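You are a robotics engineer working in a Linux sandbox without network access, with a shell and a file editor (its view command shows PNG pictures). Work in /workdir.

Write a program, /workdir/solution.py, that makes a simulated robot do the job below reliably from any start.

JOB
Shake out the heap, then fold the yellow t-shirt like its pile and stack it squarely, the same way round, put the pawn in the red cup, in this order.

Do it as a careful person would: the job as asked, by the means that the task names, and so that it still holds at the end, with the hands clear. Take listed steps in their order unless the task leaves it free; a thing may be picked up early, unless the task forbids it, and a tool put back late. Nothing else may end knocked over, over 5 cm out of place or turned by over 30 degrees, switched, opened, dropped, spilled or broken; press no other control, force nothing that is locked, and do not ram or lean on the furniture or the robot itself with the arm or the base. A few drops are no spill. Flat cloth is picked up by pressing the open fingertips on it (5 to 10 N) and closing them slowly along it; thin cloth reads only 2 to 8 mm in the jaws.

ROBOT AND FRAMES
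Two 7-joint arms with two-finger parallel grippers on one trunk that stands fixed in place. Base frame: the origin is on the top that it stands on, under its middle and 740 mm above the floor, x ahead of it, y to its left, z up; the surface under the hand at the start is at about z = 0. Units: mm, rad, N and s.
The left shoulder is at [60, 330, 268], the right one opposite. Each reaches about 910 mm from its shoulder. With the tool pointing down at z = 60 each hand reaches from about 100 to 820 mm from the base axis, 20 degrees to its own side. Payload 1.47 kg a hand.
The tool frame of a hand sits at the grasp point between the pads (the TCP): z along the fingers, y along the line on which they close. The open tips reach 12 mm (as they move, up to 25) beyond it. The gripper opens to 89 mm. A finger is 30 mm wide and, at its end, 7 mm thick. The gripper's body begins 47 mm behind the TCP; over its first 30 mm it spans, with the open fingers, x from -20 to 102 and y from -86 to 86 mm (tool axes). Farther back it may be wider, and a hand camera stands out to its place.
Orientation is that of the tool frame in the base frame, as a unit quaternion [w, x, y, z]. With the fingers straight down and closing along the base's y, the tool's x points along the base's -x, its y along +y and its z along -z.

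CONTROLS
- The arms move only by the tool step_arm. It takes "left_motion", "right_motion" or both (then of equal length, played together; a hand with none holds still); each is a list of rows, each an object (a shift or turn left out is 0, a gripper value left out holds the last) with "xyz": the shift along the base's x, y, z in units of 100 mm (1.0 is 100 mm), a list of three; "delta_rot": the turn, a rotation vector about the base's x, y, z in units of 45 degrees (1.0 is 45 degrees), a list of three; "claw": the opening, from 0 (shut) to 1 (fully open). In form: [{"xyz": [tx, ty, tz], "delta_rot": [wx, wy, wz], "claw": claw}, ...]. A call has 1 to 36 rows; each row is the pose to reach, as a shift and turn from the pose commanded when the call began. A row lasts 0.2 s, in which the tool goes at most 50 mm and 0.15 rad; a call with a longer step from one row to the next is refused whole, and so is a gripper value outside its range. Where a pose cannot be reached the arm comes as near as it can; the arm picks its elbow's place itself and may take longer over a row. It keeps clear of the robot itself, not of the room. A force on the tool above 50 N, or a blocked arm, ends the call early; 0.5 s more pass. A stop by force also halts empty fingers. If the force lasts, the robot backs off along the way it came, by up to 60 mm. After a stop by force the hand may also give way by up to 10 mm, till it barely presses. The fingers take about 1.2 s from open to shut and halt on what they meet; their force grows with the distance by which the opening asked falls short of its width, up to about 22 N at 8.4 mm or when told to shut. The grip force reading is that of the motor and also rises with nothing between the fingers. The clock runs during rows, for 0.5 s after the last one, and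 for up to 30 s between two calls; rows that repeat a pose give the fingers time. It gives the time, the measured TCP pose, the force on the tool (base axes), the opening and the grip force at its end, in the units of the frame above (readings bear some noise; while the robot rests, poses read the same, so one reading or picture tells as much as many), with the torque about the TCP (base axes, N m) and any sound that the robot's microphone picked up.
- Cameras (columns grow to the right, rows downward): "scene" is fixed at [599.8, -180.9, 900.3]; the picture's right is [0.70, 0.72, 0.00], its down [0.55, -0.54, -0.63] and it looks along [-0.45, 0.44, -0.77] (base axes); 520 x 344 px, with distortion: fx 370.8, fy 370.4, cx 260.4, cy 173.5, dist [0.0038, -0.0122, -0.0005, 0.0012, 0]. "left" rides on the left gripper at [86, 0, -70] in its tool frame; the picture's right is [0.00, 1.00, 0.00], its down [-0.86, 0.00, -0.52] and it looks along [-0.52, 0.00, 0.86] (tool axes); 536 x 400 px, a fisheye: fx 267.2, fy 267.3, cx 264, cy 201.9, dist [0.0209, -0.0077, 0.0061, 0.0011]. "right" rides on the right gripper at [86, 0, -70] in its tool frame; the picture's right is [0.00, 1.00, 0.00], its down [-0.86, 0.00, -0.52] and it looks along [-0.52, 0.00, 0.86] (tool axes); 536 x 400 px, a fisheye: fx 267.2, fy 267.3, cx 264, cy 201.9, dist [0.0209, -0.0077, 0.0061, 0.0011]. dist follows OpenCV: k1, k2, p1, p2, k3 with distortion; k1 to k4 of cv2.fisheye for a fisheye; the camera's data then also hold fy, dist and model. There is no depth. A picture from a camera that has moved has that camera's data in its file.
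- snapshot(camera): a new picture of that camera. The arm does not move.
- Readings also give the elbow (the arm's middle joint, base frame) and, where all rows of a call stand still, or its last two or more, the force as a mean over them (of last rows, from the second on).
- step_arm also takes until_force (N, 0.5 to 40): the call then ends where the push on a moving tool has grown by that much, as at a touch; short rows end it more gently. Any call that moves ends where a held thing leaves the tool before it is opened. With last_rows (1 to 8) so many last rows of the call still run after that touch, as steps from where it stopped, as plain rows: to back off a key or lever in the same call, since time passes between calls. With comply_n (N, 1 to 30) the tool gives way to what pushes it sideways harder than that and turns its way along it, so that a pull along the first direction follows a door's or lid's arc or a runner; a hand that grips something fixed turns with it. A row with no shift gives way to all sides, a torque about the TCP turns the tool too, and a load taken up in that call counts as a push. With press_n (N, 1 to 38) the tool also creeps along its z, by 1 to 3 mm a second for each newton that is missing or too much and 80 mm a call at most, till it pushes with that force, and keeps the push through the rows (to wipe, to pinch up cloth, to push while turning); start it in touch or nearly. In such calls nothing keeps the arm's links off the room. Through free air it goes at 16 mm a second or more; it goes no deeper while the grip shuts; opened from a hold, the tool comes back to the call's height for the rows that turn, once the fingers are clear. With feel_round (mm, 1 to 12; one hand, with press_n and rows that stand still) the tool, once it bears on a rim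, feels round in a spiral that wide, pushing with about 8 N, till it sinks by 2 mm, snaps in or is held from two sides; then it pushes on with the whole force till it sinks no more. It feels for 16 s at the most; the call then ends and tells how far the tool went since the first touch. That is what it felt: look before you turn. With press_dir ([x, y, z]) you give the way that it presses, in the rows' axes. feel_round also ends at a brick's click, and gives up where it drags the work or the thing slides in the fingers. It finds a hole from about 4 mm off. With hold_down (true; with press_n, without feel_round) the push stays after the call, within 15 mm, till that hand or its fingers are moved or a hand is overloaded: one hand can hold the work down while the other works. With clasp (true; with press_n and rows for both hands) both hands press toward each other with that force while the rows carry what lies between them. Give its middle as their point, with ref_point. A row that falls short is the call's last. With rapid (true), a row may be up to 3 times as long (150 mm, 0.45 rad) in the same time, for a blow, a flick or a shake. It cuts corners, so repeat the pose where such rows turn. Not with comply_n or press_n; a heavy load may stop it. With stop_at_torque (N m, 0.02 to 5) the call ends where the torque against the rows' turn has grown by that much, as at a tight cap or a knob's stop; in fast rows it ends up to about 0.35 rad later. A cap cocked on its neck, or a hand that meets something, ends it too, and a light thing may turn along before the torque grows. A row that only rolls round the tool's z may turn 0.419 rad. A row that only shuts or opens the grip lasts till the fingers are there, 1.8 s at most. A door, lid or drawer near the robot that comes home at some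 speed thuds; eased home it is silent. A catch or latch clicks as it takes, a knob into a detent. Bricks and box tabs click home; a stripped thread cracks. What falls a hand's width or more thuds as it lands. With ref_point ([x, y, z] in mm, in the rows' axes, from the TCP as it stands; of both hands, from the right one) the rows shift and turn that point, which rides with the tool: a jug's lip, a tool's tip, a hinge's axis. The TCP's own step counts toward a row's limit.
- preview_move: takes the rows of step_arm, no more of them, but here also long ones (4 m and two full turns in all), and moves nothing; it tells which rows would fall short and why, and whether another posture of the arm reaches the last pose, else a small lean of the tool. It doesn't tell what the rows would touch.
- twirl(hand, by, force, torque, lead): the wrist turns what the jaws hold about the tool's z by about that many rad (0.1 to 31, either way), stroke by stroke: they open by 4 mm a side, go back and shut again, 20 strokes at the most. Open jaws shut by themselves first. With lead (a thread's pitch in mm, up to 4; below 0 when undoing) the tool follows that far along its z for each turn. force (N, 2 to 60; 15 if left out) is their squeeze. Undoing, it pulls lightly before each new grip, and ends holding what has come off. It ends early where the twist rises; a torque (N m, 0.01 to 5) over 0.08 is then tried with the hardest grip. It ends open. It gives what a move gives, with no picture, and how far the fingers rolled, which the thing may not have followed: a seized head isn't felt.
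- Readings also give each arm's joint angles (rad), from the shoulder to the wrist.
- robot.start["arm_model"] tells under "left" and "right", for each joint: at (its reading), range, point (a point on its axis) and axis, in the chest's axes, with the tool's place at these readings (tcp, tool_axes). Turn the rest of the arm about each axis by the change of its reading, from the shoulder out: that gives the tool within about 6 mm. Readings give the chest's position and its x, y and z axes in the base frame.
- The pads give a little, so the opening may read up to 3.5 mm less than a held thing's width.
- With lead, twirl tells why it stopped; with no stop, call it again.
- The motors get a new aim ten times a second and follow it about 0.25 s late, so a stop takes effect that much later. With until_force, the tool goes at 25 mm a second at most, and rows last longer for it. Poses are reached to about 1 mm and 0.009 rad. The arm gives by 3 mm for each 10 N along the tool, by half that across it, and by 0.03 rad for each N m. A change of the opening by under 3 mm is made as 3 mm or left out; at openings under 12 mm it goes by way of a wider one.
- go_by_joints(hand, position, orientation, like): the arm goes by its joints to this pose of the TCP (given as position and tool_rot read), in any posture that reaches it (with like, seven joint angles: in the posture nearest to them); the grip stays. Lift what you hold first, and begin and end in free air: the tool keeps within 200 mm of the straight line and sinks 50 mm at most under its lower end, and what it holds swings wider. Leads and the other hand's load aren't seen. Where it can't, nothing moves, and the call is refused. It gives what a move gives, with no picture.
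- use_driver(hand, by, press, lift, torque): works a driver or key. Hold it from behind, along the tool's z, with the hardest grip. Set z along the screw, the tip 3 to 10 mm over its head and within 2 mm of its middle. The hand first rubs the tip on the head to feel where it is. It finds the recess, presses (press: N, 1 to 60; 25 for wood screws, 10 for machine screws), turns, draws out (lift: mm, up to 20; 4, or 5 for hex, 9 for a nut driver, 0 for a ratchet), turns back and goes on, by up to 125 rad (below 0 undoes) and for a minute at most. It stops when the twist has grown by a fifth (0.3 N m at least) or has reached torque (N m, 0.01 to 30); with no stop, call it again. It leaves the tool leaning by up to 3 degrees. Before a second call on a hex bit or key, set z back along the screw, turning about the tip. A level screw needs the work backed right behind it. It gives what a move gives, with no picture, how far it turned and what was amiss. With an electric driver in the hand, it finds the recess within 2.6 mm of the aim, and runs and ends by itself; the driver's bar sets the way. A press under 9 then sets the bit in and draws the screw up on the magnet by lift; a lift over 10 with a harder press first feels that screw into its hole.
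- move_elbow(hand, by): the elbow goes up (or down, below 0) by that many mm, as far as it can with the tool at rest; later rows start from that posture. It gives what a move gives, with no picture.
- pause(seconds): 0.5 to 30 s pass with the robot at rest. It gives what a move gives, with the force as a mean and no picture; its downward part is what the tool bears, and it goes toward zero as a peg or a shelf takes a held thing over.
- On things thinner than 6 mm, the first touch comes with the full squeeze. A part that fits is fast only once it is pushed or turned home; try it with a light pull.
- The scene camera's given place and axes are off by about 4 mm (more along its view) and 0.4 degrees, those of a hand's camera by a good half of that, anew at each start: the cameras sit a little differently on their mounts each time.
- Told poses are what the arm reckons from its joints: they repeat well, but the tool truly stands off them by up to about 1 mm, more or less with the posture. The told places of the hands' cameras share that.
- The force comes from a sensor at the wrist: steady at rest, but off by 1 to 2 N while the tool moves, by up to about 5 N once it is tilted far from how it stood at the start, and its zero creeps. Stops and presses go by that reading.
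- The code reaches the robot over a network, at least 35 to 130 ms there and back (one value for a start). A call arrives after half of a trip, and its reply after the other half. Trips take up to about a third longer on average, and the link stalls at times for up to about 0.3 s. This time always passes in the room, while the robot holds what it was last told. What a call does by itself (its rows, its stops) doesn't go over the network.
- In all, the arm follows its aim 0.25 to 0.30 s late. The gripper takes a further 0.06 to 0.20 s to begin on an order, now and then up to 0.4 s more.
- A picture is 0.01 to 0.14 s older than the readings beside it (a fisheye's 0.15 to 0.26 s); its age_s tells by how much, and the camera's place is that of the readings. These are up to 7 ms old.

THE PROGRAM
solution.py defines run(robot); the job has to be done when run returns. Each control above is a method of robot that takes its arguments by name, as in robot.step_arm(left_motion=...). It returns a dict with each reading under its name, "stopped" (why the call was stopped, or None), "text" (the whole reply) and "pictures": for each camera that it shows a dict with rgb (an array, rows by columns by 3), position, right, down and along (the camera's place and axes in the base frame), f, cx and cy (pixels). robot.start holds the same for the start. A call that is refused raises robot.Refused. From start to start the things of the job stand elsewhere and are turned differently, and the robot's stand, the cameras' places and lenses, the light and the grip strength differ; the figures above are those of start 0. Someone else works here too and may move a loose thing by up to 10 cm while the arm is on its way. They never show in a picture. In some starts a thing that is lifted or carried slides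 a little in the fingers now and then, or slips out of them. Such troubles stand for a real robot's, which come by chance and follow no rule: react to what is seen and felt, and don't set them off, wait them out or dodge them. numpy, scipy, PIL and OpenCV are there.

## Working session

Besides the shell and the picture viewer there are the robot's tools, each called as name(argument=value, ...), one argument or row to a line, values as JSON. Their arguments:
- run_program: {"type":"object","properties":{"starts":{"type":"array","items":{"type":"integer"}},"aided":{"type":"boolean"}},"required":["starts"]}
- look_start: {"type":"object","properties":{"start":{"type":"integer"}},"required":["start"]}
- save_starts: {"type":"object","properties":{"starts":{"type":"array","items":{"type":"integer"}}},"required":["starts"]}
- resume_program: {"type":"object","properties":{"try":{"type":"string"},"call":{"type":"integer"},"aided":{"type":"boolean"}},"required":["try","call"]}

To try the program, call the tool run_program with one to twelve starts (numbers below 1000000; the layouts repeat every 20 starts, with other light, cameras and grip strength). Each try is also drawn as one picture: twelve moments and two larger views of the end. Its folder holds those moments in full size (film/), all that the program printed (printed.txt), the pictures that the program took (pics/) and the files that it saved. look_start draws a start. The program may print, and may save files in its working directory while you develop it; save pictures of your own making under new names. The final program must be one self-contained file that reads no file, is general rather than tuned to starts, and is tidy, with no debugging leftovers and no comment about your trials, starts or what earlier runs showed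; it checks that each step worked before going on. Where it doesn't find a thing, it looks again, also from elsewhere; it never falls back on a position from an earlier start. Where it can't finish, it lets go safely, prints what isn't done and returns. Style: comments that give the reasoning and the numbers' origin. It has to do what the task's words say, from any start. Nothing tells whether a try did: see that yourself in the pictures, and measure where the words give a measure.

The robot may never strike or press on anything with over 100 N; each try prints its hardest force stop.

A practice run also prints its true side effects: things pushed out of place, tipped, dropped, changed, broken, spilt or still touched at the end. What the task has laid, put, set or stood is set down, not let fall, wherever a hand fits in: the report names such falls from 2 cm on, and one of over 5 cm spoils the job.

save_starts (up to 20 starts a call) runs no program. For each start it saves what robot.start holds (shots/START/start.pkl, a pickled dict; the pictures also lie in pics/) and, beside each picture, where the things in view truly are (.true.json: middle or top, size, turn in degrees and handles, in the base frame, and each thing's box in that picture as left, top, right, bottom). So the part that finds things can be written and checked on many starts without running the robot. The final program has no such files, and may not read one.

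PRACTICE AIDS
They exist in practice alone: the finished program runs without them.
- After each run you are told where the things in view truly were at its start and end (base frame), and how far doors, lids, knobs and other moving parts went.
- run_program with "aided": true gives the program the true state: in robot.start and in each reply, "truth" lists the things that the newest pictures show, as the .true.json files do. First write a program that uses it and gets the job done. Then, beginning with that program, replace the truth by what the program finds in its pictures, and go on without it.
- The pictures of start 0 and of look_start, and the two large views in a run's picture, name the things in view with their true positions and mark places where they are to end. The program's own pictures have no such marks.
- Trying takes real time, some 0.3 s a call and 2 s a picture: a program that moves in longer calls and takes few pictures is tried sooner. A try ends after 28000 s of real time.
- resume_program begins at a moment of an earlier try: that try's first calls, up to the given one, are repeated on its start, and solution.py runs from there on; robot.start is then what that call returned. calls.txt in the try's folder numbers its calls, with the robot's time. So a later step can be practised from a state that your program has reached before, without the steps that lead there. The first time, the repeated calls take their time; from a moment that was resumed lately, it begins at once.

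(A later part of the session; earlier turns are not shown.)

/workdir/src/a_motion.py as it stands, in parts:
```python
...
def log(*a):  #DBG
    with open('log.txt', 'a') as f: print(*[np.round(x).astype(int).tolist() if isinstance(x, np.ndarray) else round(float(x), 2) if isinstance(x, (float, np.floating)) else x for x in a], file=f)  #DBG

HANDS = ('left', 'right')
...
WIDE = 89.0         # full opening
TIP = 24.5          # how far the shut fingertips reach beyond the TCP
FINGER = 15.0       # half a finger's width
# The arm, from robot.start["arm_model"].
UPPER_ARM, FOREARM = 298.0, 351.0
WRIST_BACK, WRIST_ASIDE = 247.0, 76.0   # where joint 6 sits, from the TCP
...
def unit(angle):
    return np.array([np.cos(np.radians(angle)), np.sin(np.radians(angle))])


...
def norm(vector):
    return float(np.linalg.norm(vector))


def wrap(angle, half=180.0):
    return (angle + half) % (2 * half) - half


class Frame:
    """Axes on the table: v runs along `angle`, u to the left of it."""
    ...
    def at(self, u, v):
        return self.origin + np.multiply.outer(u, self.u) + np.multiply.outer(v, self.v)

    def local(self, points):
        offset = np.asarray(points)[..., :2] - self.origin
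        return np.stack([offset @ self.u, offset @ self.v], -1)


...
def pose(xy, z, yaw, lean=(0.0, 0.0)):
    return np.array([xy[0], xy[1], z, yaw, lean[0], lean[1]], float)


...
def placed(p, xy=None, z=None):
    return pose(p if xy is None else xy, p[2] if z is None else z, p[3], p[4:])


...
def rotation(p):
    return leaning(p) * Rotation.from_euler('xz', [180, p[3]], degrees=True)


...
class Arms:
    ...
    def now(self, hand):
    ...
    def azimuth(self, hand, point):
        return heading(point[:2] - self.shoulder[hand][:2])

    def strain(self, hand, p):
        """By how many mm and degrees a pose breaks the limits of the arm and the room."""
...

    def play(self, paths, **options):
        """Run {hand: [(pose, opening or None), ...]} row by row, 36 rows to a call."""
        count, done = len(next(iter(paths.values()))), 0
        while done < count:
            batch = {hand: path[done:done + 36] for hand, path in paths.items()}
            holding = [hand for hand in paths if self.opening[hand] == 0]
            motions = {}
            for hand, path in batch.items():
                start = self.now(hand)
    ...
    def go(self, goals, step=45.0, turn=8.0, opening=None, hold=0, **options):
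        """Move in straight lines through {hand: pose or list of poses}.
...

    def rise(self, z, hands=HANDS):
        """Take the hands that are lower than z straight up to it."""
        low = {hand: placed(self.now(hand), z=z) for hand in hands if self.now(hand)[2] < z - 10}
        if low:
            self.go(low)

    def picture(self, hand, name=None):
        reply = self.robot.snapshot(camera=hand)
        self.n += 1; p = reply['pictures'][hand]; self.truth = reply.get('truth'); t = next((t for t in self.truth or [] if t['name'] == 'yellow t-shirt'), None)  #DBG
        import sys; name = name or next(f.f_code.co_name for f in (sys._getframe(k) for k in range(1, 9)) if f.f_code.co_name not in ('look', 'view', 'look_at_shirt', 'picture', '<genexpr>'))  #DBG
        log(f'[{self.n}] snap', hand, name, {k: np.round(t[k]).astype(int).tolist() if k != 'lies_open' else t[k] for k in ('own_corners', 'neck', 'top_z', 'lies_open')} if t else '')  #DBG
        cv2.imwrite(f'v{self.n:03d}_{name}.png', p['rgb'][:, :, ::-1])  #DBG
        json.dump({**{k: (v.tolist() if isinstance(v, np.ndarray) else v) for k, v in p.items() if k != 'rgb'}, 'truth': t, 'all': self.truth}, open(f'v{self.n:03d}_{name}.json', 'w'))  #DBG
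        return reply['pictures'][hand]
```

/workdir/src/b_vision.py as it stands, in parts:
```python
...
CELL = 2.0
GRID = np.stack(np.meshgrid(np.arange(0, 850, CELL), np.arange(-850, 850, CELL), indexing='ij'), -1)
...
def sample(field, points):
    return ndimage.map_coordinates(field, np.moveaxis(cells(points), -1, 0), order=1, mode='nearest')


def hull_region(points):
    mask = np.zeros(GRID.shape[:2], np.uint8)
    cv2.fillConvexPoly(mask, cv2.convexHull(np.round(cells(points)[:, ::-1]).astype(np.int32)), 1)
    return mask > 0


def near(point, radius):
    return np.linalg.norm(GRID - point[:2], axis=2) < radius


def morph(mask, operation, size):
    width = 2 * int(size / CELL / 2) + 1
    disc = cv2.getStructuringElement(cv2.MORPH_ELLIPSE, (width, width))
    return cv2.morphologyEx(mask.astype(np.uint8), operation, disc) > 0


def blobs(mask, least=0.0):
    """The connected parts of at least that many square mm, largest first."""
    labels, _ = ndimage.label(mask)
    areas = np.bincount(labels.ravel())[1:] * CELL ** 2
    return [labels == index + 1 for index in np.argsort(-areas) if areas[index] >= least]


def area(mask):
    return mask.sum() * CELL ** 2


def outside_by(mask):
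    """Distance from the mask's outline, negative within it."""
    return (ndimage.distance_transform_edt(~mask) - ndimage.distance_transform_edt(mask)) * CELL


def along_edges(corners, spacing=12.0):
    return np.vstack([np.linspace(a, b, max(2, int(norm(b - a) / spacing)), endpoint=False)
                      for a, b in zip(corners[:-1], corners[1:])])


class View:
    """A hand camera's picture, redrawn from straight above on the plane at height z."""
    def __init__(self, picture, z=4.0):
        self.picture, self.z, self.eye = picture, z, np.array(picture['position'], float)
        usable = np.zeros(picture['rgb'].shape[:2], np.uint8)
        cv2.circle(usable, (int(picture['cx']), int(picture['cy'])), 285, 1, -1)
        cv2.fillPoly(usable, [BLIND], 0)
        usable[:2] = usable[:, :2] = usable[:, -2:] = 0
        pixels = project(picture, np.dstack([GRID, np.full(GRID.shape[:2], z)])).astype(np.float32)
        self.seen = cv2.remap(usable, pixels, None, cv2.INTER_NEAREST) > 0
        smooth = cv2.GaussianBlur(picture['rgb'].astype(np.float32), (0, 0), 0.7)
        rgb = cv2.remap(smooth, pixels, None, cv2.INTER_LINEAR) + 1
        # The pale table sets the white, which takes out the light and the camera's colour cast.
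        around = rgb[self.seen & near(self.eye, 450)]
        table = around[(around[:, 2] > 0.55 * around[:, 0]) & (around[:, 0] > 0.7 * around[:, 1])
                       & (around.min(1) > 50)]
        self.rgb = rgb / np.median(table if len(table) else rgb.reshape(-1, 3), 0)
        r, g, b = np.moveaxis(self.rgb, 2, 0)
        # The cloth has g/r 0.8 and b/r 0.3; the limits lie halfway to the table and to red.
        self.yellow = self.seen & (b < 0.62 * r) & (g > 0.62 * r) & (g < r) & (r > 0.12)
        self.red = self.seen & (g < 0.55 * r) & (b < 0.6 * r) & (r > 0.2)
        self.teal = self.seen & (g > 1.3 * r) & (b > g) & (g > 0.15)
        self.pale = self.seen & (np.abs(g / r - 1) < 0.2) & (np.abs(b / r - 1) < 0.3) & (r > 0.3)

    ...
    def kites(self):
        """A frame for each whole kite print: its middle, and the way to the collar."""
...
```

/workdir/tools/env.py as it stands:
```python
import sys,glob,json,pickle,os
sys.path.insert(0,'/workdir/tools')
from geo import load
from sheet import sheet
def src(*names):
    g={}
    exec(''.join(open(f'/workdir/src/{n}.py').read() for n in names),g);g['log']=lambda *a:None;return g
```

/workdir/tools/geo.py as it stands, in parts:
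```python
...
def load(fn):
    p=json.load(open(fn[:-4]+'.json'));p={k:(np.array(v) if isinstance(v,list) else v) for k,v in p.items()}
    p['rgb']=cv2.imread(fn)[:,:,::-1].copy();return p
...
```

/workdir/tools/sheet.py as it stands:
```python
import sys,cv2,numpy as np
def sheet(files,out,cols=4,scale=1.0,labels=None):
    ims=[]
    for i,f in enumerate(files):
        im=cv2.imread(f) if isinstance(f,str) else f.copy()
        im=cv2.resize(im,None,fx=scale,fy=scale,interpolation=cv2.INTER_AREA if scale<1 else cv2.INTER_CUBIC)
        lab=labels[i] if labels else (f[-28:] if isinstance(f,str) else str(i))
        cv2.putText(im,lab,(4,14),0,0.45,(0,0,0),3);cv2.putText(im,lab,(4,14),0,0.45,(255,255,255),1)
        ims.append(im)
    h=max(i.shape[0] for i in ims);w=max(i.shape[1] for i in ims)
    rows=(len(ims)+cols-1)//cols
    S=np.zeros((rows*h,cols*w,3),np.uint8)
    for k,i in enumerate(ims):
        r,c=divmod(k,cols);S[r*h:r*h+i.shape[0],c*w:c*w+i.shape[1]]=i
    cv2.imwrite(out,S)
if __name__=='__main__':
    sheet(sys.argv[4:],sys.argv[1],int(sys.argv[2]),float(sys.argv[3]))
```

View /workdir/view/a.png

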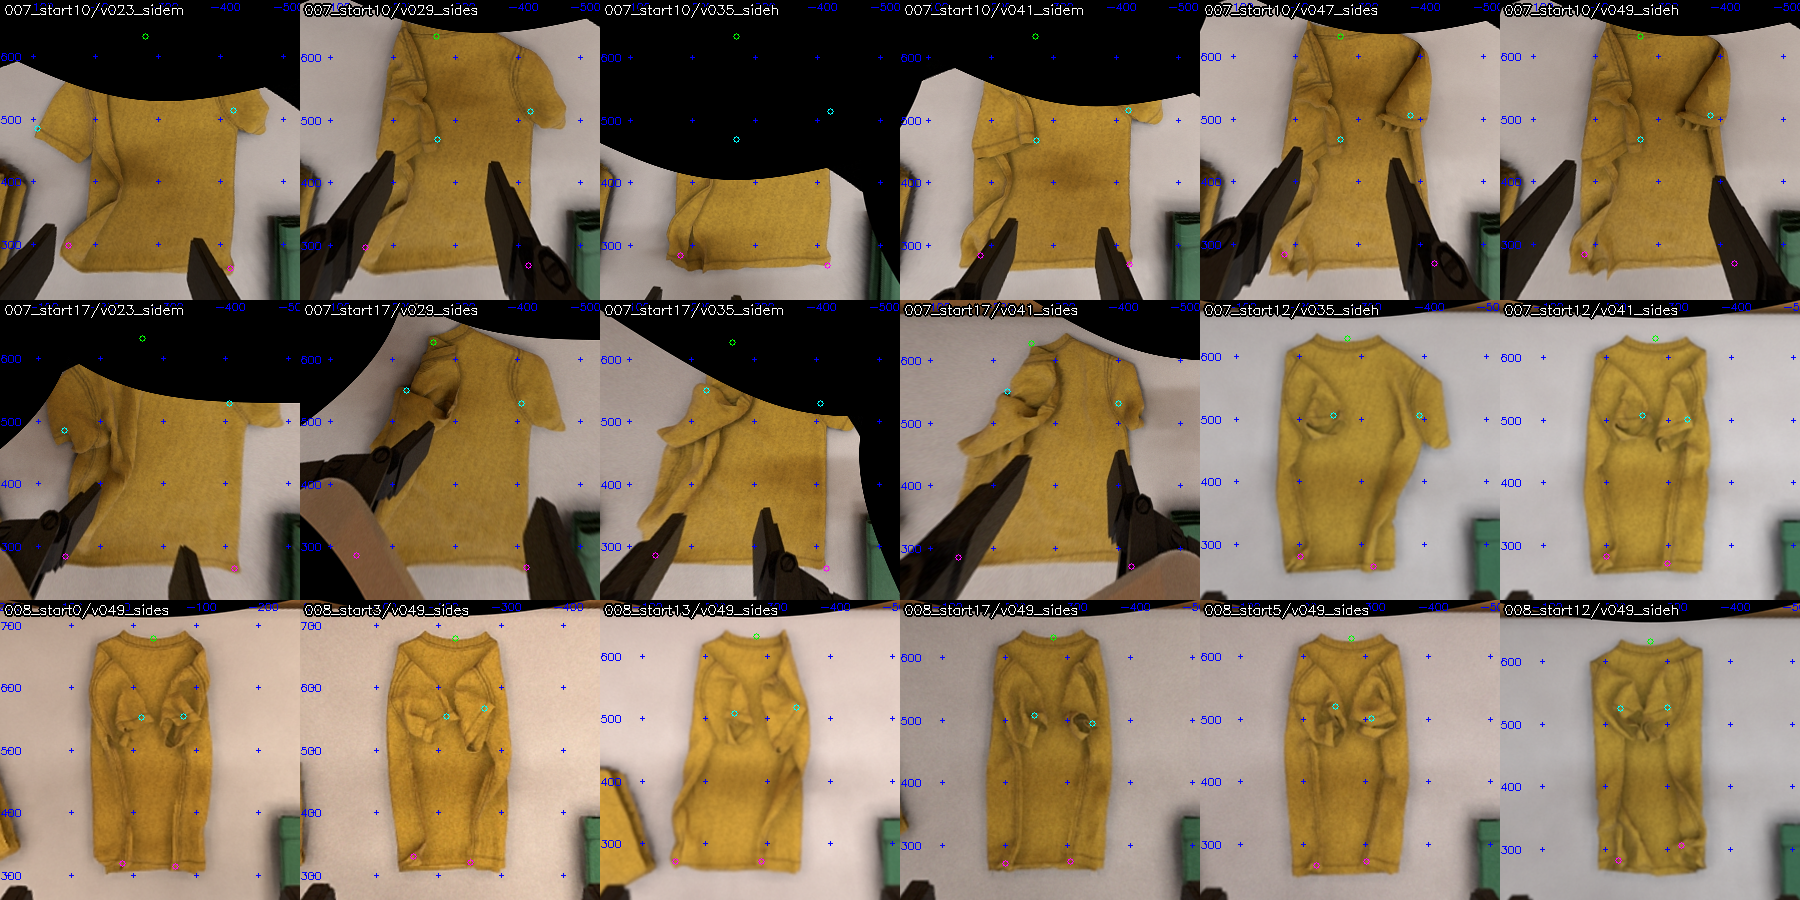

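```bash
cd /workdir; python3 - <<'E'
s=open('src/a_motion.py').read()
s=s.replace("""FINGER = 15.0       # half a finger's width
""","""FINGER = 15.0       # half a finger's width
EYE = np.array([86.0, 0.0, -70.0 - TIP])    # the hand's camera, in tool axes from the fingertips
""")
s=s.replace("""    def play(self, paths, **options):""","""    def vantage(self, hand, xy, height):
        \"\"\"A pose whose camera looks down on xy from that height, or from as near it as it can.

        With a lean of 14 degrees toward the camera, plumb lies in the middle of the picture's
        clear part; the picture's long side is best laid along y.
        \"\"\"
        outward = unit(self.azimuth(hand, np.asarray(xy)))
        options = []
        for yaw in range(-180, 181, 20):
            for lean in (14, 2, 26):
                for aside in (0, 50, 100, -50):
                    p = pose((0, 0), 0, yaw, lean * unit(yaw))
                    p[:3] = [*(xy + aside * outward), height] - rotation(p).apply(EYE)
                    cost = 3 * self.strain(hand, p) + 0.2 * abs(yaw) + abs(lean - 14) + 0.5 * abs(aside)
                    options.append((cost, p))
        return min(options, key=lambda option: option[0])[1]

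    def play(self, paths, **options):""")
a=s.index("    def rise(");b=s.index("    def picture(")
s=s[:a]+'''    def rise(self, z, hands=HANDS):
        """Take empty hands straight up to z at least, and open them wide for the cameras."""
        goals = {hand: placed(self.now(hand), z=max(z, self.now(hand)[2])) for hand in hands
                 if self.now(hand)[2] < z - 10 or self.opening[hand] < WIDE - 3}
        if goals:
            self.go(goals, opening=WIDE)

'''+s[b:]
open('src/a_motion.py','w').write(s)
s=open('src/b_vision.py').read()
s=s.replace("""        self.pale = self.seen""","""        self.wood = self.seen & (b > 0.38 * r) & (b < 0.78 * r) & (g > 0.68 * r) & (g < 0.97 * r) & (r > 0.2)
        self.pale = self.seen""")
s+='''

def far_wall(view):
    """The x at which the pale table ends ahead of the robot."""
    band = np.abs(GRID[0, :, 1] - view.eye[1]) < 250
    return GRID[view.pale[:, band].mean(1) > 0.3, 0, 0].max()


def height_from(sightings):
    """The height at which the rays of two (view, point in it) meet best."""
    (one, a), (other, b) = sightings
    slope_a, slope_b = ((view.eye[:2] - point) / (view.eye[2] - view.z) for view, point in sightings)
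    apart = (a + slope_a * (other.z - one.z)) - b
    closing = slope_a - slope_b
    return other.z - apart @ closing / (closing @ closing + 0.005)   # parallel rays change nothing


def box_corners(frame, half):
    return frame.at(half[0] * np.array([-1, 1, 1, -1]), half[1] * np.array([-1, -1, 1, 1]))


def fit_folded(mask, kite):
    """The frame and size of a folded shirt, from its kite and the straight parts of its outline."""
    field = outside_by(mask)
    run = np.linspace(-1, 1, 12)
    one = np.ones_like(run)

    def misses(guess):
        frame, half_u, half_v = Frame(guess, guess[2]), guess[3] / 2, guess[4] / 2
        # Both sides, the fold, and the back of the neck, which lies 10 mm under the collar's tips.
        u = np.r_[half_u * one, -half_u * one, 0.6 * half_u * run, 25 * run]
        v = np.r_[0.65 * half_v * run, 0.65 * half_v * run, -half_v * one, (half_v - 10) * one]
        return np.r_[sample(field, frame.at(u, v)), 3 * frame.local(kite.origin)[0]]

    best = optimize.least_squares(misses, [*kite.origin, kite.angle, 170, 190], loss='soft_l1', f_scale=2).x
    return Frame(best, best[2]), best[3:]


def tip_at(mask, point):
    """A point on the cloth's edge, and the way from there into the cloth."""
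    inward = GRID[mask & near(point, 45)].mean(0) - point
    return point, inward / norm(inward)


def tips_of(mask):
    """The cloth's tips, those that stick out farthest and are most pointed first."""
    points = GRID[mask & ~morph(mask, cv2.MORPH_ERODE, 4)]
    cover = cv2.GaussianBlur(mask.astype(np.float32), (0, 0), 15 / CELL)
    score = np.linalg.norm(points - GRID[mask].mean(0), axis=1) - 300 * sample(cover, points)
    tips = []
    for point in points[np.argsort(-score)]:
        if all(norm(point - other) > 60 for other, _ in tips):
            tips.append(tip_at(mask, point))
    return tips


def farthest(mask, score):
    """The cloth's tip at which a function of the place is greatest."""
    points = GRID[mask]
    return tip_at(mask, points[np.argmax(score(points))])


def pawns_in(view):
    """The middles of small wooden things that stand alone on the table, most pawn-sized first."""
    cloth = np.any(blobs(view.yellow, 4000) or [np.zeros_like(view.seen)], axis=0)
    found = []
    for spot in blobs(morph(view.wood & ~morph(cloth, cv2.MORPH_DILATE, 16), cv2.MORPH_OPEN, 6), 200):
        middle = GRID[spot].mean(0)
        ring = near(middle, 50) & ~near(middle, 34)
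        # Seen from above it is 24 mm across; seen aslant, up to 60 mm long.
        if area(spot) < 1500 and not (spot & ring).any() and view.pale[ring].mean() > 0.55:
            found.append((abs(np.log(area(spot) / 600)), middle))
    return [middle for _, middle in sorted(found, key=lambda entry: entry[0])]


def cups_in(view):
    """The middle and radius of the rim of each large red thing, for a view at the rim's height."""
    found = []
    for spot in blobs(morph(view.red, cv2.MORPH_CLOSE, 8), 2500):
        # Only the half of the outline that faces away from the camera is sure to be the rim.
        outline = cv2.convexHull(GRID[spot].astype(np.float32))[:, 0]
        outline = along_edges(np.vstack([outline, outline[:1]]), 3.0)
        outline = outline[sample(outside_by(spot), outline) < 3]
        middle = GRID[spot].mean(0)
        away = middle - view.eye[:2]
        if norm(away) > 40:
            outline = outline[(outline - middle) @ away / norm(away) > -10]
        fit = optimize.least_squares(lambda c: np.linalg.norm(outline - c[:2], axis=1) - c[2],
                                     [*middle, 45], loss='soft_l1').x
        if 30 < fit[2] < 65:
            found.append((fit[:2], fit[2]))
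    return found
'''
open('src/b_vision.py','w').write(s)
E
cat > tools/t_vis.py <<'E'
import sys;sys.path.insert(0,'/workdir/tools')
from env import *
globals().update(src('a_motion','b_vision'))
ims=[]
for s in range(20):
    out=[]
    for cam in ('right','left'):
        fn=f'shots/{s}/pics/000_{cam}.png';p=load(fn);T={}
        for t in json.load(open(fn[:-4]+'.true.json'))['things']:
            if t['name'] not in T or t['centre'][2]>T[t['name']]['centre'][2]: T[t['name']]=t
        r=lambda x: np.round(x).astype(int).tolist()
        if cam=='right':
            v=View(p);out.append(f'wall {far_wall(v)}')
        t=T.get('pawn');P=pawns_in(View(p,20));out.append(f"{cam[0]} pawn {[r(x-(t['centre'][:2] if t else 0)) for x in P]}{'' if t else '-'}")
        t=T.get('red cup');P=cups_in(View(p,58));out.append(f"cup {[r([*(x-(t['centre'][:2] if t else 0)),k]) for x,k in P]}{'' if t else '-'}")
        t=T.get('folded yellow t-shirt');v=View(p,41)
        for k in v.kites():
            f=Frame(t['centre'],t['yaw']+90)
            if v.seen[hull_region(box_corners(f,(100,110)))].all():
                g,sz=fit_folded(ndimage.binary_fill_holes(v.yellow),k);out.append(f'PILE {r(f.local(g.origin))} {wrap(g.angle-f.angle):.1f} {r(sz)}')
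    print(s,*out)
E
python3 tools/t_vis.py | sed 's/, /,/g'
```

```text
0 wall 722.0 r pawn [] cup [] PILE [-11,-9] 0.6 [171,198] l pawn [[-38,-511],[-2,-1]] cup [[-7,0,44]]
1 wall 672.0 r pawn [[-4,-11]] cup [[-5,2,45]] l pawn [[-3,2]] cup [[-3,1,45]]
2 wall 678.0 r pawn [] cup [[3,-7,45]] l pawn [] cup [[-4,1,45]]
3 wall 724.0 r pawn [] cup [] l pawn [] cup [[0,2,45]] PILE [13,0] -1.2 [173,187]
4 wall 732.0 r pawn [] cup [[13,1,33]] PILE [-7,1] 0.4 [172,190] l pawn [] cup [[0,7,41]] PILE [7,-10] -0.8 [165,191]
5 wall 676.0 r pawn [] cup [] l pawn [] cup [[-5,2,46]]
6 wall 728.0 r pawn [] cup [[1,-8,43]] PILE [-11,-4] -3.6 [174,193] l pawn [[20,-547],[5,-1]] cup [[3,-1,45]]
7 wall 672.0 r pawn [] cup [] l pawn [] cup [[6,14,33]]
8 wall 672.0 r pawn [] cup [[4,-2,43]] l pawn [] cup [[1,-2,45]]
9 wall 724.0 r pawn [] cup [] l pawn [] cup [[1,0,44]]
10 wall 672.0 r pawn [] cup [[-4,-1,45]] PILE [-9,-4] -2.1 [168,189] l pawn [] cup [[-2,0,45]] PILE [5,-6] 1.4 [170,192]
11 wall 676.0 r pawn [[-4,7]] cup [[-1,5,46]] PILE [-8,-4] 0.1 [171,194] l pawn [] cup [[-2,-3,45]]
12 wall 674.0 r pawn [[4,2]] cup [[3,-3,44]] l pawn [] cup [[0,-2,45]]
13 wall 672.0 r pawn [] cup [[-4,-3,44]] l pawn [[-5,4]] cup [[-4,2,45]]
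14 wall 672.0 r pawn [] cup [] l pawn [] cup [[-3,-1,45]]
15 wall 674.0 r pawn [[63,-963],[1,6]] cup [[1,-10,44]] PILE [-14,-1] -1.1 [174,188] l pawn [[-2,0]] cup [[-2,0,45]]
16 wall 722.0 r pawn [] cup [[-3,-3,44]] PILE [-17,-8] -1.9 [174,192] l pawn [[-2,1]] cup [[-9,1,43]]
17 wall 664.0 r pawn [] cup [[-6,-5,45]] PILE [-6,-13] 0.8 [166,194] l pawn [] cup [[1,0,45]] PILE [3,2] -0.7 [167,187]
18 wall 676.0 r pawn [] cup [[0,-2,44]] l pawn [[2,2]] cup [[-1,1,44]]
19 wall 678.0 r pawn [] cup [] l pawn [] cup []
```

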